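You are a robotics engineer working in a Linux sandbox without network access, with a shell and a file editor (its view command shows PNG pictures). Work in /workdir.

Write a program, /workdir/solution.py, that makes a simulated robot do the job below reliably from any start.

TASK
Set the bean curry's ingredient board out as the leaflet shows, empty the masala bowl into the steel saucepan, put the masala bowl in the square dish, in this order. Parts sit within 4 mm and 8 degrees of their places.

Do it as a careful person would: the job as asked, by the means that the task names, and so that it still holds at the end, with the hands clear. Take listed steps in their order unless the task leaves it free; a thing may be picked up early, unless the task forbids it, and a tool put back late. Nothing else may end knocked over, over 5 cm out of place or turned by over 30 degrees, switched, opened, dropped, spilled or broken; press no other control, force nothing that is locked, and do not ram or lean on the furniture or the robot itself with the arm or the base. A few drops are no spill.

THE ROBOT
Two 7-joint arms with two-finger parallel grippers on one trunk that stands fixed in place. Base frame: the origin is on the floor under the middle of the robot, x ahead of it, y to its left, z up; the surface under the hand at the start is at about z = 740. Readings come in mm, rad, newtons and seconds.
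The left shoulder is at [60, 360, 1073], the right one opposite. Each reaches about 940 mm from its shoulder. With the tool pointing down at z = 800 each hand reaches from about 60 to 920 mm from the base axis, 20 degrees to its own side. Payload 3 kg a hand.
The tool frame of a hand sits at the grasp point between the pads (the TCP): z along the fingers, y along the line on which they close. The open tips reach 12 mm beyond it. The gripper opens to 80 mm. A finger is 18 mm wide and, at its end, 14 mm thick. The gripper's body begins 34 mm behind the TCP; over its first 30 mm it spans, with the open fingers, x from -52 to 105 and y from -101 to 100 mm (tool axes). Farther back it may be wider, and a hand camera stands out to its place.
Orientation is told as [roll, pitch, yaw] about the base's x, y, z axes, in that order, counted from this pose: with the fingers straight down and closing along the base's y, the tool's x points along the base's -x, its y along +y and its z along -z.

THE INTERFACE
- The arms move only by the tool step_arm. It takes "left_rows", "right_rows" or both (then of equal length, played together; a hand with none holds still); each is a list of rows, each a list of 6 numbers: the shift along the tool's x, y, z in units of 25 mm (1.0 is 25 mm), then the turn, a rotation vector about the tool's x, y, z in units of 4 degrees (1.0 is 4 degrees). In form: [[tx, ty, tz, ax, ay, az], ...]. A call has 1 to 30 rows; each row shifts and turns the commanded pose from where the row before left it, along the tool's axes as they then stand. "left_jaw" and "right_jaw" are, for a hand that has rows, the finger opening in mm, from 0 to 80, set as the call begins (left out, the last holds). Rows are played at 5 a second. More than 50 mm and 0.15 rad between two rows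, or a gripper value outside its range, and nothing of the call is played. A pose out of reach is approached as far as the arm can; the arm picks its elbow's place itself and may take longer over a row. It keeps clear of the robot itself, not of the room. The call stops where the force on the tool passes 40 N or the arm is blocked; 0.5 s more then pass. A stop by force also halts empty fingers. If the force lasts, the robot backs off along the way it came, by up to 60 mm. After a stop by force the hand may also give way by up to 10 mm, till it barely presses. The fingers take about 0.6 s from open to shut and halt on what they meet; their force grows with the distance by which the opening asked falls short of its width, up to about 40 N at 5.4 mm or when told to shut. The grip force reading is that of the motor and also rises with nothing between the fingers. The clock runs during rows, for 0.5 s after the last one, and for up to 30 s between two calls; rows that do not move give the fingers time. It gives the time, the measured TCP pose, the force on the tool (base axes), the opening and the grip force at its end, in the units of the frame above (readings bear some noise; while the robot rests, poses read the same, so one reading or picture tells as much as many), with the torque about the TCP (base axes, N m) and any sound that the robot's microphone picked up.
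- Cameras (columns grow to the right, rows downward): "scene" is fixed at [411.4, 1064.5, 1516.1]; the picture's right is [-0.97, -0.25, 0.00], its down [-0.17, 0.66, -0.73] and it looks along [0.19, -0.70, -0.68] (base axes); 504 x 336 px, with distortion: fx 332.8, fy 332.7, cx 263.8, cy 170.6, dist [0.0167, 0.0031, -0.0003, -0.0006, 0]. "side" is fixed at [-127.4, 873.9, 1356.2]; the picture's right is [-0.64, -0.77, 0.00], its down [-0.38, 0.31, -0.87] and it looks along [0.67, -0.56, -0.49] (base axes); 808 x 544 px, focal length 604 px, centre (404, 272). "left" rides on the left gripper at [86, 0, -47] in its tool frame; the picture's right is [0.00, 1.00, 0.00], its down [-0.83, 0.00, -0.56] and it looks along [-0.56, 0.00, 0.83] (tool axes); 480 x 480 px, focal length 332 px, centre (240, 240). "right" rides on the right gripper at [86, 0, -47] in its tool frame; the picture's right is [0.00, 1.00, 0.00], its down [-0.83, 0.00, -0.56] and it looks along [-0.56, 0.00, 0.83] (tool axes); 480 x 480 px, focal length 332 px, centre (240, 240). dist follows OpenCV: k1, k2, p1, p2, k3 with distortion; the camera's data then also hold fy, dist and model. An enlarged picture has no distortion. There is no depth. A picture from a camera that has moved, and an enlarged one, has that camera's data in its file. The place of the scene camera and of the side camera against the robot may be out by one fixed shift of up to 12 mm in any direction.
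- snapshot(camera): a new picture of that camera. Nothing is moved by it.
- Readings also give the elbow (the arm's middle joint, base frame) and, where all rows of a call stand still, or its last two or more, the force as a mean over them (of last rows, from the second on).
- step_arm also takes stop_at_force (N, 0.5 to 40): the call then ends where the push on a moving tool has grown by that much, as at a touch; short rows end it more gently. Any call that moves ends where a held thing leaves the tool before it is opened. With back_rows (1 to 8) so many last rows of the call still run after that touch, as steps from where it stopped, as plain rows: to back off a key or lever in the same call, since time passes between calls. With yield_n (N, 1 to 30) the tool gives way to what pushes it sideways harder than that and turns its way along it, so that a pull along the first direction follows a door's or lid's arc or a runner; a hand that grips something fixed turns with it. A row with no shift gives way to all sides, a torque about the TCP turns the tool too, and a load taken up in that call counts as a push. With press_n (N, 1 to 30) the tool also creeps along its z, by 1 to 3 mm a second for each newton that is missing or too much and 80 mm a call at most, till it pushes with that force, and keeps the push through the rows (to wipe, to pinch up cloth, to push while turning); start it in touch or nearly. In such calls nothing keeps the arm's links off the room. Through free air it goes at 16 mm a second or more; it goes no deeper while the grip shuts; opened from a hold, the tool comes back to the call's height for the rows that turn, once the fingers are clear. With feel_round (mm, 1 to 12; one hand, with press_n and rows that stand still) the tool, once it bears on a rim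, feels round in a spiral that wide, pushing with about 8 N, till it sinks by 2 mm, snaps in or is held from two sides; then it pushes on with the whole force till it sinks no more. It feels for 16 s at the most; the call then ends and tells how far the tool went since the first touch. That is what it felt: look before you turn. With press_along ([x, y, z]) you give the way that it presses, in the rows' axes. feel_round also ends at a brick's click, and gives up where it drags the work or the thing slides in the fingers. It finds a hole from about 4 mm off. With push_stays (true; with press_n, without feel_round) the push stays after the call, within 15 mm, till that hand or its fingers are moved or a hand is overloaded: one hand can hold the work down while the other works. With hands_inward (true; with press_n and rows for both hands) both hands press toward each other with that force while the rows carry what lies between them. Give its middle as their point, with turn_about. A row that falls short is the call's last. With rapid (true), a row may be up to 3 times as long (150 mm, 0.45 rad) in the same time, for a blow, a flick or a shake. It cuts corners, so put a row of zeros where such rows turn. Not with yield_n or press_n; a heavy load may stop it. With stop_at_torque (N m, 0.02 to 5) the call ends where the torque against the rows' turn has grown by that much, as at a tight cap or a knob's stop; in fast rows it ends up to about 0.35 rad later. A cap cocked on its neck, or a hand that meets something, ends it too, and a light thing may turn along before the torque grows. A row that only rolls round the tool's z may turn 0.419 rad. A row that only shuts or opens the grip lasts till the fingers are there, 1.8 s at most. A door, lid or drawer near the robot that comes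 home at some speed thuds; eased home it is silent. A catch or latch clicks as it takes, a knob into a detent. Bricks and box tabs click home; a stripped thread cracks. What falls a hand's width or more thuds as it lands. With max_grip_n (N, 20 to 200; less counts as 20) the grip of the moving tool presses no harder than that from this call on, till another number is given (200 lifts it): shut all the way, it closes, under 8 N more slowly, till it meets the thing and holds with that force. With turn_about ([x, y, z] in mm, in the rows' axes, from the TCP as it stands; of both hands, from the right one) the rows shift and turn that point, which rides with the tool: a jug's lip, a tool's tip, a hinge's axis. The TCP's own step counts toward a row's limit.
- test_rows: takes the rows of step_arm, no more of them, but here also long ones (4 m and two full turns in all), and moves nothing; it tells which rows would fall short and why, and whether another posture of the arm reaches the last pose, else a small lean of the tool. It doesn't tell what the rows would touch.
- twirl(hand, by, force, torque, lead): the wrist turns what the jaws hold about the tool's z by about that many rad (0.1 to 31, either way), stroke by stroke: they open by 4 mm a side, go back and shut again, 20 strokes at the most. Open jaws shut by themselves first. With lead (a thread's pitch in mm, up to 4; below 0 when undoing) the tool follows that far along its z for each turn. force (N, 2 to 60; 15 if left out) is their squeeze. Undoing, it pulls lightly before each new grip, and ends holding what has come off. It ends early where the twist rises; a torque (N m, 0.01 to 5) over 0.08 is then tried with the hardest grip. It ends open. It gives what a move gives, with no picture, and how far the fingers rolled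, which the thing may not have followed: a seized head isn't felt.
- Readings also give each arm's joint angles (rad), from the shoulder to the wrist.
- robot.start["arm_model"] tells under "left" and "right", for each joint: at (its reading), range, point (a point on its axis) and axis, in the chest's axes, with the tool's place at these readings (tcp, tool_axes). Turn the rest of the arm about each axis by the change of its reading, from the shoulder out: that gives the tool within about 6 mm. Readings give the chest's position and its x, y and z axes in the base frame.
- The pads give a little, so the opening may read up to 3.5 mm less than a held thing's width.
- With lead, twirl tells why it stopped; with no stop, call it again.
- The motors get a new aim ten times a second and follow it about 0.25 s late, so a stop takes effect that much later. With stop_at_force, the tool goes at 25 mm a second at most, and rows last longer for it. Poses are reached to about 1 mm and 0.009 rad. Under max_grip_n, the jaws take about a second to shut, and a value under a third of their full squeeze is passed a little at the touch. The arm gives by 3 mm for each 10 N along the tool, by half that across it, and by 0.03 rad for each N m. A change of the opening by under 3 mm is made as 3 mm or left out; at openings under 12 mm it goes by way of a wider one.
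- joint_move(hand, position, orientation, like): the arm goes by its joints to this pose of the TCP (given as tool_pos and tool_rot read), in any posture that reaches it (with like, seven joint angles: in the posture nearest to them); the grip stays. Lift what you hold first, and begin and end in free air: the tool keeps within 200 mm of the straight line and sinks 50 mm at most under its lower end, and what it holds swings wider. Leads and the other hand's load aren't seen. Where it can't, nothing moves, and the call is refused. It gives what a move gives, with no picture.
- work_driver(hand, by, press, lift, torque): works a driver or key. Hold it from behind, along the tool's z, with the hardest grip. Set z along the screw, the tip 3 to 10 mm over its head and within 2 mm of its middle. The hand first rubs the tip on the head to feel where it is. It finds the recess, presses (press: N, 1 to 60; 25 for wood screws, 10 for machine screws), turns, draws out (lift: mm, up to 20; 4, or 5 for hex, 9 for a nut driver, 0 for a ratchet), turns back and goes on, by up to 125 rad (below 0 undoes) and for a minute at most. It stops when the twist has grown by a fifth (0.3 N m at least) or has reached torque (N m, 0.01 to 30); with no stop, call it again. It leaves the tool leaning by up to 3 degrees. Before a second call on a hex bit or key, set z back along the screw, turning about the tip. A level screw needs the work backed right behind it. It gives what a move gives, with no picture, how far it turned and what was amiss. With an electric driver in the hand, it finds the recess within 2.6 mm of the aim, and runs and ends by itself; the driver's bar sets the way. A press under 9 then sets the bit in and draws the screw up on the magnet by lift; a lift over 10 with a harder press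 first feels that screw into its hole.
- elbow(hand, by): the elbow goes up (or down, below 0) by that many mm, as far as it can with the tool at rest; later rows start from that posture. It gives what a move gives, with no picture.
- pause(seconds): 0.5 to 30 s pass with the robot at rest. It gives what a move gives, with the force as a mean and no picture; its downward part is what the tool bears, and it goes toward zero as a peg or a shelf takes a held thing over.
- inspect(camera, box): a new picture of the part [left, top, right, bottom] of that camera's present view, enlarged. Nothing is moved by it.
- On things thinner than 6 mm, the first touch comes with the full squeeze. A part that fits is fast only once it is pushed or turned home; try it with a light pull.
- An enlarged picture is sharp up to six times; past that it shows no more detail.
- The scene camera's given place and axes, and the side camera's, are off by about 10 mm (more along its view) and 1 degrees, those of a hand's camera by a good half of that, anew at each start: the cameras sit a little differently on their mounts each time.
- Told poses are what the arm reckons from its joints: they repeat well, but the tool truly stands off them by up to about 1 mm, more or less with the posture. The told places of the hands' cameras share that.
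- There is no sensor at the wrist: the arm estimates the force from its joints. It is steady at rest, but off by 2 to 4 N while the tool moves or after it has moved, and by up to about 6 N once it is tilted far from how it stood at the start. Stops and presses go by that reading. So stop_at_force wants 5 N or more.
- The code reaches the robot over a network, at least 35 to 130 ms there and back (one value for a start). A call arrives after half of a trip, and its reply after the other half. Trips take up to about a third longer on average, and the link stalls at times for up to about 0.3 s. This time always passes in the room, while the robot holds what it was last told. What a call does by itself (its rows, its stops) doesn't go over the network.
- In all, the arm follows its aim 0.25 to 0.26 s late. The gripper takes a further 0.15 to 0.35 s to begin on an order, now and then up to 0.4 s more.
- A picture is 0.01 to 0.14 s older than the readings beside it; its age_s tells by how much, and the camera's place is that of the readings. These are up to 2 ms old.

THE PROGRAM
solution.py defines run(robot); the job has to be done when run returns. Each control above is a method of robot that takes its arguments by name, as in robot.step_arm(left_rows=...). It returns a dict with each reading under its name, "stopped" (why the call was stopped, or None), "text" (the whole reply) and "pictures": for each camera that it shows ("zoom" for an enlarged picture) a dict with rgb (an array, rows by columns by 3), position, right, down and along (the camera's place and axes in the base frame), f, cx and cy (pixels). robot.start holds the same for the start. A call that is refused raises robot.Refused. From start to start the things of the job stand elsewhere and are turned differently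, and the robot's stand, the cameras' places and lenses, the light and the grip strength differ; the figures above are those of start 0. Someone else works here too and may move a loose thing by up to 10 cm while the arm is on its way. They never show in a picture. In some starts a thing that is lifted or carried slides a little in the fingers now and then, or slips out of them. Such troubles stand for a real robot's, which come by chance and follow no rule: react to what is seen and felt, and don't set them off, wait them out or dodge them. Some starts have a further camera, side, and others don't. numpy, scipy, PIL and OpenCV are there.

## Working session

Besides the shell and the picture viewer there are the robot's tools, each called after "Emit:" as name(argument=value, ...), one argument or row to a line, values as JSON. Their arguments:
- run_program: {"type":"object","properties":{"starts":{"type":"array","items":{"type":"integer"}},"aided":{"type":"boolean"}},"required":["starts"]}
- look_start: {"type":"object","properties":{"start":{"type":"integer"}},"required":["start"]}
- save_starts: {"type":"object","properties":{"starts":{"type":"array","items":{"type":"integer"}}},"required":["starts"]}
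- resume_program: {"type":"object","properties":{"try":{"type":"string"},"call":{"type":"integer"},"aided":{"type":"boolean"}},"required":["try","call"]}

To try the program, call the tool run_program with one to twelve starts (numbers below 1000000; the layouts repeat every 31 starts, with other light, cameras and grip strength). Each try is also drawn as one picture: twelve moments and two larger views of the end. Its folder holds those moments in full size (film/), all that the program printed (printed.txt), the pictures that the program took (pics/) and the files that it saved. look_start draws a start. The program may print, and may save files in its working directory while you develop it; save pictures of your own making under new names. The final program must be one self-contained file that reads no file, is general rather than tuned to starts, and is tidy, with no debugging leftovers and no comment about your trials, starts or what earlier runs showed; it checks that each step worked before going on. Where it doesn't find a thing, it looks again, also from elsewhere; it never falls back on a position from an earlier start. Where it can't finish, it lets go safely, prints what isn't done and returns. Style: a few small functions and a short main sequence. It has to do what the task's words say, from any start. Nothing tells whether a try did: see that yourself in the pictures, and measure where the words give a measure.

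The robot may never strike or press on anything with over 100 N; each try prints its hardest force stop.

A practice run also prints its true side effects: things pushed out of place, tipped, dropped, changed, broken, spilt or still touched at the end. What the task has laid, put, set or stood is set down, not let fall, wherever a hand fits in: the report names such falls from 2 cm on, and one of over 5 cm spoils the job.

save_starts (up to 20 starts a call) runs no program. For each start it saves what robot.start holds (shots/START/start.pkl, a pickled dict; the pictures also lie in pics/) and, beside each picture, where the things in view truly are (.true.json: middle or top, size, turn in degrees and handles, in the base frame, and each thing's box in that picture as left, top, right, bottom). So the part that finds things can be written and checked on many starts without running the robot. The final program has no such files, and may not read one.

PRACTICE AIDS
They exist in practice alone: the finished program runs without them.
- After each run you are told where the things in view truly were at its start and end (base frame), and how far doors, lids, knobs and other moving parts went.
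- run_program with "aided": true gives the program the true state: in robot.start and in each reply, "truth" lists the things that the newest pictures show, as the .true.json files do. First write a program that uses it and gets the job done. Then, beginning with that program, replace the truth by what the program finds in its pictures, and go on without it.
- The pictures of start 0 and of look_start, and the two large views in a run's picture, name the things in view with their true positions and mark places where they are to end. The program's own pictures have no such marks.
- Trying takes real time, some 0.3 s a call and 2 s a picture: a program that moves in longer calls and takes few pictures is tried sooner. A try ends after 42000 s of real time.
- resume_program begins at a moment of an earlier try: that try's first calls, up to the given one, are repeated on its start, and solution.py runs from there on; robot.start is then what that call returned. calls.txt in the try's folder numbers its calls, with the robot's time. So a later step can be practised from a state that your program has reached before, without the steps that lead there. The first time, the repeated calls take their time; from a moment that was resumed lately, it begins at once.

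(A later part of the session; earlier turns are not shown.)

```bash
cd /workdir && cat p3_vision.py
```

```text
# ---------------------------------------------------------------- seeing

CAMERA = np.array([-86.0, 0, 47])                                        # in the frame of the hand's pose
CAMERA_AXES = np.array([[0, .827, .563], [1, 0, 0], [0, .563, -.827]])   # right, down, along as columns
WINDOWS = (7, 4, 2.5, 2)                                                 # how far an edge is sought, in pixels
WIDE_WINDOWS = (20, 12) + WINDOWS
SIDEWAYS, FLAT, WITH_MOUNT = [1, 2], [0, 1, 2], [*range(9)]              # what a fit of the board may change


def sample(image, pixels):
    flat = pixels.reshape(-1, 2).astype(np.float32)
    padded = np.resize(flat, (len(flat) // 1024 + 1, 1024, 2))
    out = cv2.remap(image, padded, None, cv2.INTER_LINEAR, borderValue=0)
    return out.reshape(-1, image.shape[2])[:len(flat)].reshape(*pixels.shape[:-1], -1)


class View:
    """A hand camera's picture: its colours against the table's, its slopes and its place."""

    def __init__(self, picture, opening, mount, green=None):
        self.focal, self.centre = picture['f'], np.array([picture['cx'], picture['cy']]) - .5
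        self.told = np.array(picture['position'], float), Rotation.from_matrix(
            np.c_[picture['right'], picture['down'], picture['along']])
        self.remount(mount)
        log = np.log(cv2.GaussianBlur(picture['rgb'].astype(np.float32), (0, 0), 1.0) + 12)
        self.slopes = [cv2.Sobel(log, -1, *way) / 8 for way in ((1, 0), (0, 1))]
        tint = log @ np.float32([[1, 0, 1 / 3], [-1, -1, 1 / 3], [0, 1, 1 / 3]])
        if green is None:
            green = np.median(tint[tint[..., 0] < np.percentile(tint[..., 0], 30)], 0)
        table = tint[(abs(tint - green) < [.06, .08, 1]).all(-1)]
        self.green = np.median(table, 0) if len(table) > 5000 else green
        self.free = np.ones((*log.shape[:2], 1), np.float32)
        self.tint = tint - self.green
        for side in (-1, 1):
            finger = [(x, side * (opening / 2 + y), z) for x in (-11, 11)
                      for y, z in ((-1, -13), (15, -13), (-1, 8), (28, 24), (5, 34))]
            self.hide([(finger - CAMERA) @ CAMERA_AXES @ self.axes.T + self.position])

    def remount(self, mount):
        """Correct the told place by a shift and a turn in the camera's own frame."""
        position, turn = self.told
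        self.position = position + turn.apply(mount[:3])
        self.axes = (turn * Rotation.from_rotvec(mount[3:], degrees=True)).as_matrix()
        return self

    def project(self, points):
        rays = (points - self.position) @ self.axes
        return rays[..., :2] / np.maximum(rays[..., 2:], 1) * self.focal + self.centre

    def trace(self, edges, poses):
        """Pixels of the strokes at these poses, and their normals in the picture."""
        ends = self.project(placed(edges.reshape(-1, 3), poses))
        along = ends[..., 1::2, :] - ends[..., ::2, :]
        along /= np.linalg.norm(along, axis=-1, keepdims=True) + 1e-9
        return ends[..., ::2, :], along[..., ::-1] * [-1, 1]

    def hide(self, parts):
        """Leave out what these convex hulls (parts, points, 3) cover."""
        for points in parts:
            if ((points - self.position) @ self.axes[:, 2]).min() > 10:
                cv2.fillConvexPoly(self.free, cv2.convexHull(np.int32(self.project(points))), 0)

    def without(self, things):
        """This view less what these things cover; the board stays."""
        view = copy.copy(self)
        view.free = self.free.copy()
        for name in things.keys() - {'board'}:
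            view.hide(placed(body(name, 12 if name == 'leaflet' else 3), things[name]).reshape(-1, 16, 3))
        return view

    def shows(self, pixels):
        return sample(self.free, pixels)[..., 0] > .99


def likeness(patches, views, poses):
    """How well the colours agree with a thing at each pose, from 0 to about 1."""
    shares, stray = [], 0
    for points, colour, kind in patches:
        spots, hits, count = placed(points, poses), 0, 0
        for view in views:
            pixels = view.project(spots)
            seen = view.shows(pixels)
            if kind == 'wall':
                ray, out = view.position - spots, spots - placed(points * [0, 0, 1], poses)
                seen &= (ray * out).sum(-1) > .3 * np.linalg.norm(ray, axis=-1) * np.linalg.norm(out, axis=-1)
            miss = (((sample(view.tint, pixels) - np.float32(colour)) / np.float32([.13, .18, .42])) ** 2).sum(-1)
            hits, count = hits + (seen / (1 + miss ** 2)).sum(1), count + seen.sum(1)
        share = (hits + .5 * (kind == 'wall')) / (count + 1)
        if kind == 'not':
            stray = stray + share
        else:
            shares.append(share + .03)
    return np.prod(shares, 0) ** (1 / len(shares)) * (1 - stray)


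def outline(name, pose, view):
    """The strokes of a thing that this view can see, in the thing's frame."""
    eye = (view.position - pose[:3]) @ axes(pose)
    away, parts = np.hypot(*eye[:2]) + 1e-6, [EDGES[name]] if name in EDGES else []
    for r0, z0, r1, z1, rim in CONES.get(name, []):
        if rim and eye[2] > z1:
            parts.append(hoop(r1, z1))
        if z1 > z0:
            graze = (r0 + (r1 - r0) / (z1 - z0) * (eye[2] - z0)) / away
            for end, r in [(hoop(r0, z0), r0)] + [(hoop(r1, z1), r1)] * bool(rim and eye[2] <= z1):
                parts.append(end[(end[:, 0, :2] @ eye[:2] > graze * r * away) | (eye[2] < end[0, 0, 2] < 5)])
            for side in (-1, 1) if abs(graze) < .95 else ():
                a = np.arctan2(eye[1], eye[0]) + side * np.arccos(graze)
                parts.append(strokes([(r * np.cos(a), r * np.sin(a), z) for r, z in ((r0, z0), (r1, z1))], 4))
    edges = np.vstack(parts)
    shown = view.shows(view.trace(edges, pose)[0])
    return edges[shown & (shown.mean() > .3)]


def sharpness(edges, view, poses):
    """How clearly the picture has edges along these strokes, at each pose."""
    if not len(edges):
        return np.zeros(len(poses))
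    pixels, normal = view.trace(edges, poses)
    gx, gy = (sample(slope, pixels) for slope in view.slopes)
    nx, ny = normal[..., :1], normal[..., 1:]
    across, along = (np.linalg.norm(g, axis=-1) for g in (gx * nx + gy * ny, gx * ny - gy * nx))
    return np.log1p(np.maximum(across - 1.5 * along, 0) / .04).mean(1)


def search(score, poses, spread, keep=40, rounds=6):
    """The best pose and its score, by breeding the best of the given ones."""
    for i in range(rounds):
        best = poses[np.argsort(-score(poses))[:max(4, keep >> i)]]
        young = np.repeat(best, 30, 0)
        poses = np.vstack([best, young + RNG.normal(size=young.shape) * spread * .6 ** i])
    scores = score(poses)
    return poses[scores.argmax()], scores.max()


def refine(name, view, pose):
    """Fit the thing's outline near the pose; also gives how sharp it is."""
    reach, swing = (11, 16) if pose[4] else LEEWAY.get(name, (7, 0))
    edges, steps = outline(name, pose, view), np.arange(-reach, reach + .1, 1.25)
    poses = pose + grid(steps, steps, [0], np.unique(np.linspace(-swing, swing, 11)), [0])
    return search(lambda p: sharpness(edges, view, p), poses, np.array([.8, .8, 0, swing / 9, 0]), 12, 5)


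def find_large(name, views, poses):
    """The board or the leaflet by its colours, starting from these poses."""
    return search(lambda p: likeness(PATCHES[name], views, p), poses, np.array([10, 13, 0, 6, 0]))[0]


def table_top(views):
    """The table as an area: a function that tells how far inside it each spot lies."""
    spots = grid(range(250, 1150, 15), range(-900, 1000, 15), [TABLE], [0], [0])
    sides = ConvexHull(spots[likeness([(disc(10, 0), GREEN, 'top')], views, spots) > .8, :2]).equations
    return lambda spots: -(spots[:, :2] @ sides[:, :2].T + sides[:, 2]).max(1)


def near(pose, radius):
    return lambda spots: radius - np.linalg.norm((spots - pose)[:, :2], axis=1)


def find(name, views, world, area, lying=False):
    """The pose in this area that best fits a thing's colours, and its score."""
    patches = side_patches(name) if lying else PATCHES[name]
    mark, offset = ([(disc(10, 25), patches[0][1], 'top')], 25) if lying else MARKS.get(name, (None, 0))
    poses = grid(range(280, 1020, 9), range(-700, 850, 9), [TABLE], [0], [0])
    wood_on_wood = over_board(poses, world['board']) & (name == 'spoon')
    poses = resting(name, poses[(area(poses) > -offset) & ~wood_on_wood], world)
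    if not len(poses):
        return world[name], 0.0
    if mark:
        poses = poses[np.argsort(-likeness(mark, views, poses))[:60]]
        poses = (poses[:, None] + grid([0], [0], [0], range(0, 360, 4), [0])).reshape(-1, 5)
        poses[:, :3] = placed([[-offset, 0, 0]], poses)[:, 0]
        poses = resting(name, poses + [0, 0, 0, 0, 90 * lying], world)
    return search(lambda p: likeness(patches, views, p), poses, np.array([4, 4, 0, 3 * bool(mark), 0]))


def find_all(views, world, known, missed):
    """Find the things that are not known, each clear of those before it and of where it was missed."""
    table, found = table_top(views), {name: world[name] for name in ('leaflet', *known)}
    for name in sorted(SEARCH_ORDER, key=lambda name: name == missed):
        taken = {**found, name: world[name]} if name == missed else found

        def area(spots):
            return np.minimum(table(spots), gap(spots[:, :3], taken)) - 12

        if name not in known:
            fits = [find(name, views, world, area, lying) for lying in {False, name == missed and name in TALL}]
            found[name] = max(fits, key=lambda fit: fit[1])[0]
    return found


def best_fit(name, view, world, guesses, least_colour=.2):
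    """The guess whose outline and colours fit best, refined, and its sharpness; (None, 0) if none fits."""
    lying, others = guesses[0][4] > 0, {other: world[other] for other in world.keys() & SOLID.keys() - {name}}
    view, patches = (view.without(without(world, name)), side_patches(name)) if lying else (view, PATCHES[name])
    least, fits = LEAST_SHARPNESS.get(name, .75) - .15 * lying, [(0, None, 0)]
    for guess in guesses:
        pose, sharp = refine(name, view, resting(name, guess, world))
        shown = [patch for patch in patches
                 if patch[2] != 'not' and view.shows(view.project(placed(patch[0], pose))).any()]
        colour = likeness(shown, [view], pose[None])[0] if shown else 0
        if sharp > least and colour > least_colour and gap(shifted(pose, z=10)[:3], others) > -5:
            fits.append((sharp * (likeness(patches, [view], pose[None])[0] if lying else min(colour, .4)), pose, sharp))
    return max(fits, key=lambda fit: fit[0])[1:]


def sight(name, view, world):
    """The thing's exact pose at or near the place where it was last seen, upright or fallen; or None."""
    old = world[name]
    guesses = [old * [1, 1, 1, 1, 0]] + [find(name, [view], world, near(old, radius))[0] for radius in (25, 130)]
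    pose, sharp = best_fit(name, view, world, guesses)
    if name not in TALL or sharp > 1.2:
        return pose
    clear, middle = view.without(without(world, name)), COLOURED_LENGTH[name] / 2
    areas = [near(old, 70), near(old, 160)] if pose is None else [near(pose, 20)]
    spots = [shifted(find(name, [clear], world, area, lying=True)[0], z=middle) for area in areas]
    guesses = [shifted(np.r_[spot[:3], yaw, 90], z=-middle) for spot in spots for yaw in range(0, 360, 30)]
    fallen, fallen_sharp = best_fit(name, view, world, guesses, .3)
    return fallen if fallen_sharp > sharp else pose


def sight_glass(name, view, world):
    """The same for the emptied bowl: a faint ring, sought only clear of other things' edges."""
    old, others = world[name], without(world, name)
    guesses = old + grid(range(-48, 49, 12), range(-48, 49, 12), [0], [0], [0])
    guesses = [old, *guesses[gap(raised(guesses, 5)[:, :3], others) > 40]]
    fits = [(*refine(name, view, resting(name, guess, world)), guess) for guess in guesses]
    fits = [(sharp, pose) for pose, sharp, guess in fits if sharp > .27 and abs(pose - guess)[:2].max() < 6.5]
    return max(fits, key=lambda fit: fit[0])[1] if fits else None


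def jug_turn(view, pose):
    """The jug's pose with its handle's direction, and by how much that beats any other direction."""
    poses = np.r_[pose[:3], 0, 0] + grid([0], [0], [0], np.arange(0, 360, .5), [0])
    scores = sharpness(JUG_HANDLE, view, poses) * view.shows(view.project(placed([[38, 0, 66]], poses)))[:, 0]
    best = scores.argmax()
    return poses[best], scores[best] - scores[abs(wrapped(poses[:, 3] - poses[best, 3])) > 20].max()


def fit_board(views, pose, windows, free, mount=(0,) * 6):
    """Fit the board's edges by these of its shifts and turns; gives its pose, the mount and the share met."""
    state = np.r_[0.0, 0, 0, mount]

    def board():
        return shifted(pose, *state[:2]) + [0, 0, 0, state[2], 0]

    def traces():
        return [(view.remount(state[3:]) if free == WITH_MOUNT else view).trace(EDGES['board'], board())
                for view in views]

    def misses(values):
        state[free] = values
        return np.concatenate([((now - mark) * normal).sum(1)[clear]
                               for (now, _), (mark, normal, clear) in zip(traces(), marks)])

    for window in windows:
        marks, shown, steps = [], 0, np.arange(-window, window + .1, .25)
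        for view, (pixels, normal) in zip(views, traces()):
            across = pixels[:, None] + steps[:, None] * normal[:, None]
            rise = sum(sample(view.slopes[i], across)[..., 0] * normal[:, i, None] for i in (0, 1))
            peak, seen = rise.argmax(1), view.shows(across).all(1)
            clear = seen & (rise.max(1) > .015) & (peak > 0) & (peak < len(steps) - 1)
            marks.append((pixels + steps[peak, None] * normal, normal, clear))
            shown += seen.sum()
        if sum(mark[2].sum() for mark in marks) < 25:
            return pose, state[3:], 0.0
        fit = least_squares(misses, state[free], loss='cauchy', f_scale=window / 8, x_scale='jac', max_nfev=15)
        state[free] = fit.x
    return board(), state[3:], (abs(fit.fun) < 1.2).sum() / shown
```

```bash
cd /workdir && cat p4_plan.py p5_arm.py
```

```text
# ---------------------------------------------------------------- planning

SHOULDER = {'left': np.array([60.0, 360, 1073]), 'right': np.array([60.0, -360, 1073])}
WRIST_MIDDLE = {'left': -45, 'right': 45}            # middle of the wrist's turn, against the arm's heading
LEANS = (0, -10, 10, -20, 20, -28, 28, -36, 36, -45, 45)
LYING_LEANS = (-45, -60, 60, -75, 75, -90, 90, -110, 110)
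POURING_LEAN = -35                                   # the hand leans back, so it need not turn far to pour
POURING_ROLL = 125
FINGER_POINTS = 36
BLOCKED = 1000                                       # the cost of what can't be done


def hand_points(opening):
    """Points on the hand's hull in the frame of its pose (z up the hand), the fingers first."""
    fingers = [(x, side * (opening / 2 + y), z) for side in (-1, 1) for x in (-9, 0, 9)
               for y, z in ((0, -12), (14, -12), (0, 6), (14, 6), (20, 15), (26, 24))]
    palm = [(x, y, z) for y in np.linspace(-102, 102, 17)
            for x, z in ((0, 34), (-19, 34), (19, 34), (-25, 62), (25, 62), (-30, 100), (30, 100))]
    mounts = [(x, y, z) for y in (-14, 0, 14)
              for x, z in ((52, 45), (35, 45), (52, 83), (-94, 50), (-108, 72), (-72, 62), (-50, 80))]
    return np.vstack([fingers, palm, mounts, ring(48, 110, 12), ring(55, 160, 12), ring(70, 210, 12)])


def gap(points, world):
    """Distance of points (..., 3) from the nearest thing; room above a thing counts extra."""
    least = np.full(points.shape[:-1], 1e3)
    for name, pose in world.items():
        x, y, z = np.moveaxis((points - pose[:3]) @ axes(pose), -1, 0)
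        if name == 'board':
            parts = [(abs(x) - 180, abs(y) - 122, 3 * (z - BOARD_TOP))]
        elif name == 'leaflet':
            parts = [(abs(x) - 215, z - 268, .57 * z - .82 * y - 4)]
        else:
            parts = [(np.hypot(x - at, y) - radius, 2 * (z - top), -z) for at, radius, top in SOLID[name]]
        for a, b, c in parts:
            least = np.minimum(least, np.maximum(np.maximum(a, b), c))
    return least


def without(world, name):
    return {other: pose for other, pose in world.items() if other != name}


def unwound(hand, poses):
    """The poses, with the yaw counted as the wrist can take it."""
    poses = np.array(poses, float)
    out = poses[..., :2] - SHOULDER[hand][:2]
    middle = np.degrees(np.arctan2(out[..., 1], out[..., 0])) + WRIST_MIDDLE[hand]
    poses[..., 3] = middle + wrapped(poses[..., 3] - middle)
    return poses


def posture(hand, poses):
    """Distance from shoulder to wrist, the wrist's roll against the arm's heading, and its bend."""
    x, y, z = np.moveaxis(axes(poses), -1, 0)
    arm = poses[:, :3] + 207 * z - SHOULDER[hand]
    out = arm - z * (arm * z).sum(1, keepdims=True)
    out /= np.linalg.norm(out, axis=1, keepdims=True)
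    span = np.linalg.norm(arm - 88 * out, axis=1)
    roll = np.degrees(np.arctan2(-(out * y).sum(1), (out * x).sum(1))) * np.sign(WRIST_MIDDLE[hand])
    bend = np.arccos(-(arm * z).sum(1) / span) - np.arccos(np.minimum((span ** 2 + 47600) / (786 * span), 1))
    return span, 45 + wrapped(roll - 45), np.degrees(bend) - 12


def strain(hand, poses):
    """A cost for awkward poses, for those out of reach, and for those where the other arm waits."""
    span, roll, bend = posture(hand, poses)
    cost = sum(np.maximum(excess, 0) for excess in
               ((span - 640) / 8, (320 - span) / 10, (abs(roll - 45) - 110) / 8, (10 - bend) / 2))
    across = placed([[0, 0, 150]], poses)[:, 0, 1] * -np.sign(SHOULDER[hand][1])
    return cost + BLOCKED * ((span > 712) | (span < 255) | (abs(roll - 45) > 150) | (across > 240))


def within_reach(hand, poses):
    """The poses, drawn toward the shoulder or away from it as far as the arm needs."""
    poses = np.array(poses, float)
    for _ in range(3):
        span, out = posture(hand, poses)[0], poses[:, :2] - SHOULDER[hand][:2]
        poses[:, :2] += out * ((np.clip(span, 260, 705) - span) / np.linalg.norm(out, axis=1))[:, None]
    return poses


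def line(start, end, step=30, turn=7):
    """Poses from start (left out) to end, at most a step and a turn apart."""
    change = np.asarray(end) - start
    count = int(np.ceil(max(1, np.linalg.norm(change[:3]) / step, np.linalg.norm(change[3:]) / turn)))
    return np.linspace(start, end, count + 1)[1:]


def chain(corners, step=30, turn=7):
    return np.vstack([line(a, b, step, turn) for a, b in zip(corners, corners[1:])])


def routes(hand, start, end, hull, world):
    """Ways up, across and down that clear everything: the plain one, then higher ones or with the tool upright."""
    low, high = sorted((start[2], end[2]))
    for least, upright in ((high, False), (high + 100, False), (low, True), (high + 100, True)):
        for z in np.arange(min(least, 1200), 1250, 10):
            over = [raised(pose, max(z - pose[2], 0)) for pose in (start, end)]
            over[1:1] = [pose * [1, 1, 1, 1, 0] for pose in over] * upright
            across = within_reach(hand, np.vstack([over[0], chain(over, 20, 6)]))
            points = placed(hull, across)
            if gap(points, world).min() > 24 and points[..., 2].min() > TABLE + 20:
                break
        yield chain(np.vstack([start, across, end]))


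def look_pose(hand, target, world, distance, yaw, lean, yaw_weight):
    """A free pose with the camera on the target, near this yaw and lean; and its cost."""
    poses = grid([0], [0], [0], range(0, 360, 15), (34, 25, 15, 5, -5, -15))
    poses[:, :3] = target - placed([CAMERA + distance * CAMERA_AXES[:, 2]], poses)[:, 0]
    poses = unwound(hand, poses)
    cost = strain(hand, poses) + abs(poses[:, 4] - lean) / 6 + abs(poses[:, 3] - yaw) * yaw_weight
    cost += BLOCKED * (gap(placed(hand_points(80), poses), world).min(1) < 20)
    return poses[cost.argmin()], cost.min()


def holding(pose, holds):
    """The hand's poses for a thing at this pose; a hold is the hand's pose in the upright thing's frame.

    A lying thing that is taken at a slant is turned into line by the closing jaws.
    """
    holds = np.asarray(holds, float)
    lean = holds[..., 4:] + pose[4] * np.sign(np.cos(np.radians(holds[..., 3:4])))
    return np.concatenate([pose[:3] + holds[..., :3] @ axes(pose).T, pose[3] + holds[..., 3:4], lean], -1)


def hold_of(pose, hand_pose):
    """The hold after the jaws have shut, which draws the thing to the middle between them."""
    turn, offset, closing = hand_pose[3] - pose[3], hand_pose[:3] - pose[:3], axes(hand_pose)[:, 1]
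    lean = hand_pose[4] - pose[4] * np.sign(np.cos(np.radians(turn)))
    return np.r_[(offset - closing * (offset @ closing)) @ axes(pose), turn, lean]


def approach_opening(name, pose):
    return min(80, GRIP[name][1] + (34 if pose[4] else 16))


def all_holds(name, leans):
    """Ways to hold a thing, as an array (leans, ways, 5); the fingers clear its foot, the palm its rim."""
    spots = (range(-90, 51, 10), (0, 180)) if name == 'spoon' else ([0], range(0, 360, 10))
    holds = np.array([grid(spots[0], [0], [GRIP[name][0]], spots[1], [lean]) for lean in leans])
    lean = np.radians(abs(holds[..., 4]))
    holds[..., 2] = np.maximum(holds[..., 2] + np.minimum(10 * lean, 8) * (name == 'jug'),
                               12 * np.cos(lean) + 9 * np.sin(lean) + 2.5)
    return holds


def grasp_level(name, pose, world):
    """The pose that the hand aims for: the fingers fit neither into the spoon's slot nor far under a fallen thing."""
    if name == 'spoon' and over_board(pose, world['board']):
        return raised(pose, TABLE + BOARD_TOP - pose[2])
    return raised(pose, 3 * bool(pose[4]))


def hold_costs(name, pose, holds, world, opening):
    """For each hand, the cost of each hold on the thing at this pose, with the jaws that far open."""
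    poses = holding(grasp_level(name, pose, world), holds).reshape(-1, 5)
    points = placed(hand_points(opening), poses)
    room = np.minimum(gap(points, without(world, name)).min(1), 2 * (points[:, FINGER_POINTS:, 2].min(1) - TABLE - 3))
    own = gap(placed(hand_points(approach_opening(name, pose)), poses), {name: pose}).min(1)
    cost = np.maximum(16 - room, 0) ** 2 / 8 + abs(poses[:, 4]) / 8 + RNG.random(len(poses))
    cost += BLOCKED * ((room < 4) | (own < 4) | (abs(poses[:, 4]) > 62))
    if name == 'spoon':
        blind = (holds[..., 3].ravel() > 90) & over_board(pose, world['board'])   # its bowl before the camera
        cost += abs(holds[..., 0].ravel() - 20) / 15 + BLOCKED * blind
    if pose[4]:
        slant = abs(np.sin(np.radians(holds[..., 3].ravel())))
        cost += 20 * slant + BLOCKED * (slant > .7)
    return {hand: (cost + np.maximum(strain(hand, poses), strain(hand, raised(poses, 130)))).reshape(holds.shape[:2])
            for hand in SHOULDER}


def pick_costs(name, pose, holds, world):
    return hold_costs(name, pose, holds, world, approach_opening(name, pose))


def put_costs(name, pose, holds, world):
    return hold_costs(name, pose, holds, world, GRIP[name][1] + 9)


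def ease(name, world):
    """The cost of the easiest hold on the thing where it stands."""
    return min(costs.min() for costs in pick_costs(name, world[name], all_holds(name, LEANS), world).values())


def plan_move(name, start, goal, world, bias, pouring=False):
    """The cheapest (cost, hand, hold) from start to goal; a round thing may arrive at any turn."""
    holds, plans = all_holds(name, [POURING_LEAN] if pouring else LYING_LEANS if start[4] else LEANS), []
    hands = sorted(SHOULDER, key=lambda hand: np.linalg.norm(world['pan'][:3] - SHOULDER[hand]))[:2 - pouring]
    picks, puts = pick_costs(name, start, holds, world), put_costs(name, goal, holds, world)
    for hand in hands:
        for ways, pick, put in zip(holds, picks[hand], puts[hand]):
            cost = pick + (put if name in POINTING else put.min()) + bias(hand, ways)
            if pouring:
                cost += abs(posture(hand, holding(start, ways))[1] - POURING_ROLL) / 20
            plans.append((cost.min(), hand, ways[cost.argmin()]))
    return min(plans, key=lambda plan: plan[0])


def best_turn(name, goal, hand, hold, yaw, world):
    """The goal of a round thing, turned so that the hand has room and need not turn far from this yaw."""
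    if name in POINTING or goal[4]:
        return goal
    turns = grid([0], [0], [0], range(0, 360, 10), [0])
    swing = abs(unwound(hand, holding(goal, hold + turns))[:, 3] - yaw)
    return goal + turns[(put_costs(name, goal, hold + turns[None], world)[hand] + swing / 80).argmin()]


def free_spots(name, views, world, lean):
    """Poses, upright or lying, on bare table with room all round, the nearest first."""
    turns = world['board'][3] + np.arange(0, 360, 90) if name in POINTING or lean else [world[name][3]]
    poses = grid(range(360, 880, 40), range(-500, 700, 40), [TABLE], turns, [0])
    margin = placed(body(name, 22), [0, 0, 0, 0, lean])
    bare = likeness([(margin * [1, 1, 0], GREEN, 'top')], views, poses) > .7
    poses = poses[bare & (gap(placed(margin, poses), without(world, name)).min(1) > 10)] + [0, 0, 0, 0, lean]
    return resting(name, poses[np.argsort(np.linalg.norm((poses - world[name])[:, :2], axis=1))], world)


def plan_detour(name, goal, views, world, later, bias, pouring=False):
    """A free spot from which the thing can later go on to its goal, and the plan that takes it there.

    A fallen thing that can't be stood up from where it lies is first laid down where it can.
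    """
    for lean in sorted({0, world[name][4]}):
        options = []
        for spot in free_spots(name, views, world, lean)[:160]:
            first = plan_move(name, world[name], spot, world, bias)
            if first[0] < BLOCKED:
                onward = np.r_[spot[:2], TABLE, 0, 0] if lean else goal
                total = first[0] + plan_move(name, spot, onward, later, bias, pouring)[0]
                options += [(total, spot, first)] * bool(total < BLOCKED)
            if len(options) == 12:
                break
        if options:
            return min(options, key=lambda option: option[0])[1:]
    raise Trouble(f'no way to bring the {name} to its place')


def plan_pour(hand, hull, world):
    """Sweeps of the hand over the pan that tip the bowl from too little to pour to well past level, the best first."""
    options, out = [], world['pan'][:2] - SHOULDER[hand][:2]
    for roll, height in grid(range(95, 160, 10), range(165, 200, 10)):
        yaw = np.degrees(np.arctan2(out[1], out[0])) + roll * np.sign(WRIST_MIDDLE[hand])
        start = shifted(np.r_[world['pan'][:3], yaw, 0], -15, 0, height) + [0, 0, 0, 0, POURING_LEAN + 45]
        sweep = np.vstack([start, line(start, start + [0, 0, 30, 0, 95], turn=3)])
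        room, span = gap(placed(hull, sweep), world).min(), posture(hand, sweep)[0].max()
        cost = abs(roll - POURING_ROLL) / 10 + height / 10 + max(22 - room, 0) / 3 + max(span - 680, 0) / 5
        options += [(cost, sweep)] * bool(room > 12)
    return [sweep for _, sweep in sorted(options, key=lambda option: option[0])]

# ---------------------------------------------------------------- moving

PARK = {'left': np.array([400.0, 500, 1150, 0, 0]), 'right': np.array([400.0, -480, 1150, 0, 0])}
PLAIN_POSTURE = [0, -.6, 0, 2.4, 0, 1.4, 0]
TOOL = np.array([-1, 1, -1])                         # the tool's axes against those of the hand's pose


class Arm:
    """One arm, moved by poses, with its camera."""

    def __init__(self, robot, hand):
        self.robot, self.hand, self.reply = robot, hand, robot.start
        self.mount, self.green, self.yaw, self.stuck = np.zeros(6), None, None, False

    def read(self, key):
        return self.reply[f'{self.hand}_{key}']

    def turn(self):
        return Rotation.from_euler('xyz', self.read('tool_rot')).as_matrix()

    def pose(self):
        turn = self.turn()
        yaw = np.degrees(np.arctan2(-turn[0, 1], turn[1, 1]))
        pose = unwound(self.hand, [*self.read('tool_pos'), yaw, np.degrees(np.arctan2(-turn[2, 0], turn[2, 2]))])
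        if self.yaw is not None:
            pose[3] = self.yaw + wrapped(yaw - self.yaw)
        return pose

    def play(self, rows, jaw=None, **options):
        if jaw is not None:
            options[f'{self.hand}_jaw'] = float(np.clip(jaw, 0, 80))
        self.reply = self.robot.step_arm(**{f'{self.hand}_rows': np.asarray(rows).tolist()}, **options)
        return self.reply['stopped']

    def rows(self, poses):
        places = np.vstack([self.read('tool_pos'), poses[:, :3]])
        turns = np.concatenate([self.turn()[None], axes(poses)]) * TOOL
        steps = Rotation.from_matrix(np.swapaxes(turns[:-1], 1, 2) @ turns[1:]).as_rotvec(degrees=True)
        return np.c_[np.einsum('nij,ni->nj', turns[:-1], np.diff(places, axis=0)) / 25, steps / 4]

    def reaches(self, poses):
        rows = self.rows(poses[np.unique(np.linspace(0, len(poses) - 1, 30).round().astype(int))])
        return 'every row is in reach' in self.robot.test_rows(**{f'{self.hand}_rows': rows.tolist()})['text']

    def follow(self, poses, jaw=None, **options):
        """Go through the poses; gives the reason if that was stopped."""
        rows = self.rows(poses)
        for i in range(0, len(rows), 30):
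            stopped = self.play(rows[i:i + 30], jaw, **options)
            left = np.linalg.norm((poses - self.pose())[i:i + 30, :3], axis=1)
            self.yaw = poses[i + left.argmin() if stopped else i + len(left) - 1, 3]
            if stopped or left[-1] > 8:
                self.stuck |= not stopped
                return stopped or 'out of reach'

    def move(self, poses, jaw=None, **options):
        stopped = self.follow(poses, jaw, **options)
        if stopped:
            raise Trouble(f'the {self.hand} arm did not get there ({stopped})')

    def rise(self, by):
        pose = self.pose()
        self.follow(line(pose, raised(pose, by), 18))

    def wound_up(self):
        """Whether the arm has got stuck, or the joints that swing its upper part have turned far."""
        return self.stuck or abs(np.array(self.read('joint angles'))[[0, 2]]).max() > 1.6

    def unwind(self):
        self.stuck, self.yaw = False, None
        self.reply = self.robot.joint_move(hand=self.hand, position=PARK[self.hand][:3].tolist(),
                                           orientation=[0, 0, 0], like=PLAIN_POSTURE)

    def set_jaw(self, opening):
        if self.play(np.zeros((4, 6)), opening):
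            self.play(np.zeros((4, 6)), opening)

    def press_down(self, **options):
        self.play(np.zeros((8, 6)), press_n=6, press_along=(-self.turn()[2] * TOOL).tolist(), **options)

    def rest(self, seconds=.5):
        self.reply = self.robot.pause(seconds=seconds)

    def look(self):
        self.rest()
        picture = self.robot.snapshot(camera=self.hand)['pictures'][self.hand]
        view = View(picture, self.read('opening'), self.mount, self.green)
        self.green = view.green
        return view

    def zoom(self, view, point, radius):
        """An enlarged picture of what lies round this point of the present view."""
        middle, half = view.project(point), view.focal * radius / np.linalg.norm(point - view.position)
        box = np.clip(np.r_[middle - half, middle + half], 0, len(view.free))
        picture = self.robot.inspect(camera=self.hand, box=box.tolist())['pictures']['zoom']
        return View(picture, self.read('opening'), self.mount, self.green)
```

```bash
cd /workdir && cat p6_task.py; cat p9_dev.py
```

```text
# ---------------------------------------------------------------- the job

SURVEY = {'left': [(420, 170, 1150, 0, 0), (680, 200, 1130, 0, 12), (680, 520, 1130, 0, 12), (420, 560, 1150, 0, 0)],
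          'right': [(420, -80, 1150, 0, 0), (680, -110, 1130, 0, 12), (680, -400, 1130, 0, 12),
                    (420, -400, 1150, 0, 0)]}
FAR_LOOKS = ((35, 340, 34), (-125, 340, 15))         # turn of the wrist, distance and lean
NEAR_LOOKS = ((-125, 215, 5), (-45, 215, 5), (35, 215, 5), (120, 215, 5))
TRIES = 6
SLOT_PLAY = 2.4                                      # a spoon that is farther off may lie on the slot's rim
DRIFT = {'spoon': 5, 'dish': 8, 'pan': 16}           # more than this between two looks means that it was moved
AWKWARD = 42                                         # a move that costs more is made by way of a free spot


class Cook:
    """What is known of the table, and the steps of the job."""

    def __init__(self, robot):
        self.arms = {hand: Arm(robot, hand) for hand in SHOULDER}
        self.arm = self.arms['right']
        self.world, self.views = {}, {}
        self.seated, self.emptied = [], False
        self.load = self.hold = self.origin = None
        self.plan, self.failed = (None, None), []

    # Getting about

    def park(self):
        """Take the empty hand aside, and its arm back to a plain posture."""
        try:
            self.travel(PARK[self.arm.hand], 80)
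        except Trouble:
            self.arm.rise(200)
        if self.arm.wound_up():
            self.arm.unwind()

    def use(self, hand):
        """Go on with this hand; the other one waits aside."""
        if self.arm.hand != hand or self.arm.wound_up():
            self.park()
            self.arm = self.arms[hand]

    def bias(self, hand, holds):
        """A cost for changing hands, and for holds like those that have failed in this step."""
        again = [abs(wrapped(holds[:, 3] - hold[3])) < 35 for other, hold in self.failed if other == hand]
        return 3 * (hand != self.arm.hand) + 6 * sum(again)

    def load_points(self, hand_pose):
        """The hull of what is carried, with the hand at this pose."""
        lean = np.r_[0, 0, 0, self.hold[3:]]
        return placed((body(self.load) - self.hold[:3]) @ axes(lean), hand_pose)

    def hull(self):
        hand = hand_points(self.arm.read('opening') if self.load else 80)
        return np.vstack([hand, self.load_points(np.zeros(5))]) if self.load else hand

    def travel(self, pose, jaw=None):
        arm, world = self.arm, without(self.world, self.load)
        ways = routes(arm.hand, arm.pose(), unwound(arm.hand, pose), self.hull(), world)
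        way = next(filter(arm.reaches, ways), None)
        if way is None:
            arm.stuck = True
            raise Trouble(f'there is no way for the {arm.hand} arm')
        arm.move(way, jaw)
        if self.load:
            self.check_grip()

    # Looking

    def survey(self, missed=None):
        """Look over the whole table with both hands and find everything that is not yet set out."""
        for hand in ('left', 'right'):
            self.use(hand)
            self.views[hand] = []
            for pose in SURVEY[hand]:
                self.travel(pose, 80)
                self.views[hand].append(self.arm.look())
        self.world['leaflet'] = find_large('leaflet', self.all_views(), ANYWHERE['leaflet'])
        if 'board' not in self.world:
            self.calibrate()
            self.world['leaflet'] = find_large('leaflet', self.all_views(), ANYWHERE['leaflet'])
        known = self.seated + ['bowl'] * self.emptied
        self.world.update(find_all(self.all_views(), self.world, known, missed))

    def all_views(self):
        return [view.remount(self.arms[hand].mount) for hand in self.views for view in self.views[hand]]

    def calibrate(self):
        """Measure the board, and by it how each hand's camera sits on its mount."""
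        board = find_large('board', self.all_views(), ANYWHERE['board'])
        for hand in ('right', 'left'):
            self.use(hand)
            out, views = board[:2] - SHOULDER[hand][:2], list(self.views[hand])
            target = np.r_[board[:2] - out * max(0, 1 - 620 / np.linalg.norm(out)), TABLE + BOARD_TOP]
            middle = np.degrees(np.arctan2(out[1], out[0])) + WRIST_MIDDLE[hand]
            for turn, distance, lean in FAR_LOOKS + NEAR_LOOKS:
                yaw = middle + turn * np.sign(WRIST_MIDDLE[hand])
                self.travel(look_pose(hand, target, self.world, distance, yaw, lean, 1 / 8)[0])
                views.append(self.arm.look())
            far = views[:-len(NEAR_LOOKS)]
            fits = [fit_board(far, board + [0, 0, 0, flip, 0], WIDE_WINDOWS, WITH_MOUNT) for flip in (0, 180)]
            board, mount, _ = max(fits, key=lambda fit: fit[2])
            board, self.arm.mount, support = fit_board(views, board, WINDOWS, WITH_MOUNT, mount)
            if support < .6:
                raise Trouble('the board was not made out')
        self.world['board'] = board

    def measure_board(self, views):
        """Follow the board, which slides easily; gives whether its edges were found."""
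        views = [view.without(without(self.world, self.load)) for view in views]
        free = SIDEWAYS if self.load == 'spoon' else FLAT      # the slot is then seen end-on
        for windows in (WINDOWS, WIDE_WINDOWS):
            board, _, support = fit_board(views, self.world['board'], windows, free)
            if support > .65:
                self.move_board(board)
                return True

    def move_board(self, board):
        self.world['board'] = board
        self.world.update({name: place_of(name, board) for name in self.seated})

    def find_board_again(self):
        """Look at the whole board from high up, after it was not where it had been."""
        old, views = self.world['board'], []
        for turn in (-50, 50):
            yaw = self.arm.pose()[3] + turn
            self.travel(look_pose(self.arm.hand, old[:3], self.world, 420, yaw, 15, 1 / 8)[0], 80)
            views.append(self.look())
        steps = range(-105, 106, 15)
        guess = find_large('board', views, old + grid(steps, steps, [0], range(-30, 31, 10), [0]))
        for board in (guess, old):
            self.move_board(board)
            if self.measure_board(views):
                return

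    def look(self):
        """A picture from the working hand, less what it holds."""
        view = self.arm.look()
        if self.load:
            view.hide(self.load_points(self.arm.pose()).reshape(-1, 16, 3))
        return view

    def sight(self, name, view):
        return (sight_glass if name == 'bowl' and self.emptied else sight)(name, view, self.world)

    def look_at(self, name, lean, turn):
        """One close look from above; gives the thing's pose, or None."""
        target = shifted(self.world[name], z=90 if name == 'pan' else 30)[:3]
        looks = {hand: look_pose(hand, target, self.world, 240, arm.pose()[3] + turn, lean,
                                 1 / 10 if turn else 1 / 60)
                 for hand, arm in self.arms.items()}
        hand = min(looks, key=lambda hand: looks[hand][1] + 3 * (hand != self.arm.hand))
        if looks[hand][1] > BLOCKED:
            return None
        self.use(hand)
        self.travel(looks[hand][0], 80)
        view = self.arm.look()
        pose = self.sight(name, view)
        if pose is not None and name == 'jug' and not pose[4]:
            pose, margin = jug_turn(self.arm.zoom(view, shifted(pose, z=60)[:3], 65), pose)
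            pose = pose if margin > .15 else None
        self.follow_neighbours(name, view)
        if pose is not None:
            self.world[name] = pose
            if over_board(pose, self.world['board']):
                self.measure_board([view])
            if np.linalg.norm(shifted(pose, z=30)[:2] - target[:2]) < 30:
                return pose

    def follow_neighbours(self, name, view):
        """Note where other things in full view have gone, if they are no longer at their places."""
        for other in self.world.keys() & SOLID.keys() - {name, *self.seated}:
            if view.shows(view.project(placed(body(other), self.world[other]))).all():
                if find(other, [view], self.world, near(self.world[other], 20))[1] < .2:
                    pose = self.sight(other, view)
                    self.world[other] = self.world[other] if pose is None else pose

    def locate(self, name):
        """The thing's exact pose: look where it was, then from other sides, then over the whole table."""
        for _ in range(2):
            for lean, turn in ((34, 0), (25, 90), (15, -180)):
                pose = self.look_at(name, lean, turn)
                if pose is not None:
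                    return pose
            self.survey(name)
        raise Trouble(f'the {name} was not found')

    def confirm(self, name):
        """Measure the thing once more from where the hand is; it must not have been moved."""
        old, view = self.world[name], self.look()
        new = best_fit(name, view, self.world, [old], .05)[0] if old[4] else self.sight(name, view)
        if new is None or new[4] != old[4] or np.linalg.norm((new - old)[:2]) > DRIFT.get(name, 12 if old[4] else 7):
            raise Trouble(f'the {name} is no longer where it was')
        trust = .5 if name == 'spoon' else 1                   # the spoon is now seen end-on
        self.world[name] = old + np.clip(trust * (new - old), -2.5, 2.5) * [1, 1, 0, 0, 0]

    # Handling

    def check_grip(self):
        if self.arm.read('grip_force') < 8 or abs(self.arm.read('opening') - GRIP[self.load][1]) > 5.5:
            raise Trouble(f'the {self.load} is not in the hand')

    def pick(self, name, hand, hold):
        def grasp():
            return unwound(hand, holding(grasp_level(name, self.world[name], self.world), hold))

        self.plan = hand, hold
        self.use(hand)
        self.travel(raised(grasp(), 70), approach_opening(name, self.world[name]))
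        self.confirm(name)
        self.arm.move(line(self.arm.pose(), raised(grasp(), 55)))
        self.arm.move(line(self.arm.pose(), grasp()), stop_at_force=6)
        self.arm.set_jaw(GRIP[name][1] - 8)
        self.load, self.origin = name, self.world[name]
        self.hold = hold_of(self.origin, self.arm.pose())
        self.check_grip()
        self.arm.rise(45)
        self.check_grip()

    def turned(self, goal):
        return best_turn(self.load, goal, self.arm.hand, self.hold, self.arm.pose()[3], self.world)

    def hand_over(self, pose, height=0):
        return unwound(self.arm.hand, raised(holding(grasp_level(self.load, pose, self.world), self.hold), height))

    def lower(self, pose):
        """Lower the load to this pose by touch; gives how much too high it stays."""
        target = self.hand_over(pose)
        self.arm.move(line(self.arm.pose(), raised(target, 14), 10))
        self.arm.follow(line(self.arm.pose(), raised(target, 0 if self.load == 'spoon' else -5), 3), stop_at_force=5)
        self.check_grip()
        return self.arm.pose()[2] - target[2]

    def release(self, pose):
        self.arm.set_jaw(self.arm.read('opening') + 10)
        self.world[self.load], self.load = pose, None
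        self.arm.rise(70)

    def set_down(self, pose):
        self.travel(self.hand_over(pose, 25))
        self.lower(pose)
        self.release(pose)

    def seat(self):
        """Put the load into its pocket, easing it in if it lands on the rim."""
        def place():
            return place_of(self.load, self.world['board']) + spin

        views, spin = [], 0
        spin = self.turned(place()) - place()
        aside = -40 * (self.load == 'spoon')         # the spoon would hide its slot
        for height in (80, 22):
            self.travel(self.hand_over(shifted(place(), y=aside), height))
            views.append(self.look())
            if not self.measure_board(views):
                raise BoardMoved('the board is no longer where it was')
        seat_level = self.hand_over(place())[2]
        if self.lower(place()) > 3.5 and self.load != 'spoon':
            self.arm.press_down()
            if self.arm.pose()[2] > seat_level + 3.5:
                self.arm.press_down(feel_round=4)
            if self.arm.pose()[2] > seat_level + 3.5:
                raise Trouble(f'the {self.load} did not go into its pocket')
        self.release(place())

    def let_go(self):
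        """Put back what is held, or else open the hand, and get clear."""
        if self.load and self.arm.read('grip_force') > 8:
            try:
                self.arm.rise(20)
                return self.set_down(self.origin)
            except Trouble:
                pose = self.arm.pose()
                self.arm.follow(line(pose, raised(pose, TABLE - pose[2]), 5), stop_at_force=5)
        if self.load:
            self.world[self.load][:2] = self.load_points(self.arm.pose()).mean(0)[:2]
            self.arm.set_jaw(GRIP[self.load][1] + 16)
            self.load = None
        self.arm.rise(70)

    def shift(self, name, goal, later, pouring=False):
        """Stand the thing on a free spot from which it can go to the goal when the table is as told."""
        spot, (_, hand, hold) = plan_detour(name, goal, self.all_views(), self.world, later, self.bias, pouring)
        self.pick(name, hand, hold)
        self.origin = self.turned(spot)
        self.set_down(self.origin)
        self.locate(name)

    def fetch(self, name, goal, pouring=False):
        """Take the thing so that it can go to the goal, by way of a free spot if need be."""
        for limit in (AWKWARD, BLOCKED, BLOCKED, BLOCKED):
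            pose = self.world[name]
            cost, hand, hold = plan_move(name, pose, goal, self.world, self.bias, pouring)
            if cost < limit and not pose[4] and not over_board(pose, self.world['board']):
                return self.pick(name, hand, hold)
            self.shift(name, goal, self.world, pouring)
        raise Trouble(f'the {name} could not be brought within reach')

    def pour(self):
        """Tip the bowl over the pan and shake it until it is seen to be empty."""
        arm = self.arm
        for sweep in plan_pour(arm.hand, self.hull(), without(self.world, 'bowl'))[:10]:
            entry = within_reach(arm.hand, np.linspace(sweep[0] - [0, 0, 0, 0, 45], sweep[0], 10))
            self.travel(entry[0])
            if arm.reaches(np.vstack([entry, sweep])):
                break
        else:
            raise Trouble('there is no way to tip the bowl over the pan')
        arm.move(entry)
        try:
            self.confirm('pan')
            arm.move(sweep)
            for _ in range(3):
                arm.move(np.array([shifted(sweep[-1], 12 * way, 0, 8 * way) for way in [1, -1] * 5 + [0]]))
                self.check_grip()
                if not self.masala_left():
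                    self.emptied = True
                    break
        finally:
            if arm.read('grip_force') > 8:
                arm.move(np.vstack([line(arm.pose(), sweep[0]), entry[::-1]]))
        if not self.emptied:
            raise Trouble('the masala sticks in the bowl')

    def masala_left(self):
        view = self.arm.look()
        inside = np.vstack([ring(21 + z / 5, z, 60) for z in range(4, 32, 2)])
        pixels = view.project(placed((inside - self.hold[:3]) @ axes(np.r_[0, 0, 0, self.hold[3:]]), self.arm.pose()))
        red, _, bright = sample(view.tint, pixels)[view.shows(pixels)].T
        return ((red > .33) & (bright < -.2)).mean() > .03

    # The steps

    def is_set(self, name):
        off = self.world[name] - place_of(name, self.world['board'])
        limit = SLOT_PLAY if name == 'spoon' and len(self.failed) < TRIES / 2 else 3.2
        return np.linalg.norm(off[:2]) < limit and not off[4] and (name not in POINTING or abs(wrapped(off[3])) < 5)

    def clear_the_way(self):
        """Bring nearer now whatever the things set out before it would put out of reach."""
        later = dict(self.world)
        for name in PLACES:
            goal = place_of(name, self.world['board'])
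            if ease(name, later) > max(AWKWARD / 2, ease(name, self.world) + 5):
                self.locate(name)
                self.shift(name, goal, later)
            later[name] = goal

    def set_out(self, name):
        self.locate(name)
        if not self.is_set(name):
            self.fetch(name, place_of(name, self.world['board']))
            self.seat()
            self.locate(name)
        if not self.is_set(name):
            raise Trouble(f'the {name} is not at its place')
        self.seated.append(name)

    def bowl_place(self):
        return np.r_[self.world['dish'][:2], TABLE + DISH_FLOOR, 0, 0]

    def empty_bowl(self):
        for name in ('pan', 'dish', 'bowl'):
            self.locate(name)
        self.fetch('bowl', self.bowl_place(), pouring=True)
        self.pour()

    def bowl_in_dish(self):
        return np.linalg.norm((self.locate('bowl') - self.bowl_place())[:2]) < 8

    def put_bowl_in_dish(self):
        if not self.load:
            if self.bowl_in_dish():
                return
            self.locate('dish')
            self.fetch('bowl', self.bowl_place())
        spin = self.turned(self.bowl_place()) - self.bowl_place()
        self.travel(self.hand_over(self.bowl_place() + spin, 75))
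        self.confirm('dish')
        if abs(self.lower(self.bowl_place() + spin)) > 6:
            raise Trouble('the bowl did not come down on the dish')
        self.release(self.bowl_place() + spin)
        if not self.bowl_in_dish():
            raise Trouble('the bowl is not in the dish')

    def persist(self, step, *args):
        """Try a step until it works, tidying up after each trouble."""
        self.failed = []
        for attempt in range(TRIES):
            try:
                return step(*args)
            except Trouble as trouble:
                print(f'Trouble: {trouble}.')
                self.failed.append(self.plan)
                self.let_go()
                if attempt == TRIES - 1:
                    raise
                if isinstance(trouble, BoardMoved):
                    self.find_board_again()


def run(robot):
    cook = Cook(robot)
    steps = [('look over the table', cook.survey), ('clear the way', cook.clear_the_way)]
    steps += [(f'set out the {name}', cook.set_out, name) for name in PLACES]
    steps += [('empty the masala bowl', cook.empty_bowl), ('put the bowl in the dish', cook.put_bowl_in_dish)]
    try:
        while steps:
            cook.persist(*steps[0][1:])
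            steps.pop(0)
        cook.park()
    except (Trouble, robot.Refused) as trouble:
        print(f'Stopped: {trouble}.')
    print('Not done: ' + ', '.join(step[0] for step in steps) if steps else 'Done.')


# ---- dev hooks
import pickle, sys, time, traceback
np.set_printoptions(suppress=True, precision=1, linewidth=200)
LOG = []; NOTES = open('notes.txt', 'w'); COOK = []
def note(*a): print(COOK[0].arm.reply['time'] if COOK else '', *a, file=NOTES, flush=True)
def hook(cls, name, show):
    f = getattr(cls, name) if cls else globals()[name]
    def g(*a, **k):
        try: r = f(*a, **k)
        except Trouble as t: note(name, 'TROUBLE', t); raise
        s = show(a, k, r)
        if s is not None: note(name, *s)
        return r
    setattr(cls, name, g) if cls else globals().__setitem__(name, g)
_vi = View.__init__
def vi(self, picture, opening, mount, green=None):
    _vi(self, picture, opening, mount, green); c = COOK[0]
    LOG.append(dict(tag=sys._getframe(2).f_code.co_name, pic={**picture, 'rgb': cv2.imencode('.jpg', picture['rgb'], [1, 97])[1]}, open=opening, fix=mount.copy(), green=green, t=c.arm.reply['time'],
                    hand=c.arm.hand, q=c.arm.read('joint angles'), pose=c.arm.pose(), world={k: v.copy() for k, v in c.world.items()}, load=c.load, hold=c.hold, seated=list(c.seated), truth=dict(TRUTH)))
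View.__init__ = vi
NAMES={'oil cruet':'oil','pepper grinder':'pepper','salt cellar':'salt','tomato jug':'jug','chickpea pot':'chickpeas','butter bean pot':'butter beans','baked bean pot':'baked beans','chilli dish':'chilli','masala bowl':'bowl','curry spoon':'spoon','steel saucepan':'pan','saucer':'dish','ingredient board':'board'}
TRUTH = {}
def take_truth(r):
    T = r.get('truth') or []
    for a in (T.get('things', []) if isinstance(T, dict) else T):
        if a['name'] in NAMES:
            n = NAMES[a['name']]; p = np.r_[a.get('centre', a.get('top')), a['yaw'], 0]
            TRUTH[n] = np.r_[shifted(p, -{'jug': 11, 'pan': 65}.get(n, 0))[:4], a.get('tilt', 0)]
    return r
def err(n, p): return () if p is None or n not in TRUTH else ('ERR', np.r_[(p - TRUTH[n])[:2], wrapped(p[3] - TRUTH[n][3]) * (n in ('board', 'jug', 'spoon'))])
hook(Cook, '__init__', lambda a, k, r: COOK.append(a[0]))
hook(None, 'sight', lambda a, k, r: (len(LOG) - 1, a[0], r, 'T', TRUTH.get(a[0]), 'd', None if r is None else (r - a[2][a[0]])[:2], *err(a[0], r)))
hook(None, 'sight_glass', lambda a, k, r: (len(LOG) - 1, r, None if r is None else ((r - a[2]['dish'])[:2], round(refine('bowl', a[1], r)[1], 2)), *err('bowl', r)))
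hook(None, 'jug_turn', lambda a, k, r: (r[0][3], round(r[1], 2)))
hook(None, 'fit_board', lambda a, k, r: (len(LOG) - 1, r[0][[0, 1, 3]], round(r[2], 2), *err('board', r[0])))
hook(Cook, 'pick', lambda a, k, r: (*a[1:], a[0].hold, a[0].arm.read('opening'), a[0].arm.read('grip_force')))
hook(Cook, 'lower', lambda a, k, r: (round(r, 1),))
hook(Arm, 'press_down', lambda a, k, r: (k, a[0].pose(), str(a[0].reply['stopped'])[30:70]))
hook(Cook, 'is_set', lambda a, k, r: (a[1], (a[0].world[a[1]] - place_of(a[1], a[0].world['board']))[:4]) if over_board(a[0].world[a[1]], a[0].world['board']) else None)
hook(Cook, 'masala_left', lambda a, k, r: (len(LOG) - 1, r))
hook(None, 'plan_detour', lambda a, k, r: (a[0], r[0]))
hook(None, 'plan_pour', lambda a, k, r: (len(r), r[0][0]))
hook(Arm, 'reaches', lambda a, k, r: None if r else (a[0].hand, a[0].pose(), a[1][-1], np.degrees(a[0].read('joint angles')).round()))
hook(Arm, 'follow', lambda a, k, r: (a[1][-1], a[0].pose(), r, [l for l in a[0].reply['text'].split('\n') if 'short' in l or 'sound' in l]) if (r and 'stop_at_force' not in k) or 'sound' in a[0].reply['text'] or 'short' in a[0].reply['text'] else None)
hook(Arm, 'play', lambda a, k, r: ('FORCE', np.array(a[0].read('force')), k, r) if np.linalg.norm(a[0].read('force')) > 22 or (r and 'asked' not in r and 'left the tool' not in r and 'sank' not in r) else None)
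hook(Arm, 'unwind', lambda a, k, r: (np.degrees(a[0].read('joint angles')),))
_run = run
def run(robot):
    class Spy:
        def __getattr__(s, k):
            f = getattr(robot, k)
            return (lambda *a, **kw: take_truth(f(*a, **kw))) if k in ('snapshot', 'step_arm', 'inspect') else f
    try: _run(Spy())
    finally: pickle.dump(LOG, open('log.pkl', 'wb'))
    if 'board' in TRUTH:
        B = TRUTH['board'] * [1, 1, 1, 1, 0]
        note('END', ' '.join(f"{n[:6]}{np.r_[((TRUTH[n] - place_of(n, B))[:3] @ axes(B))[:2], TRUTH[n][2], wrapped(TRUTH[n][3] - B[3]) * (n in POINTING)].round(1).tolist()}" for n in PLACES), 'bowl', (TRUTH['bowl'] - TRUTH['dish'])[:2], TRUTH['bowl'][2])
```

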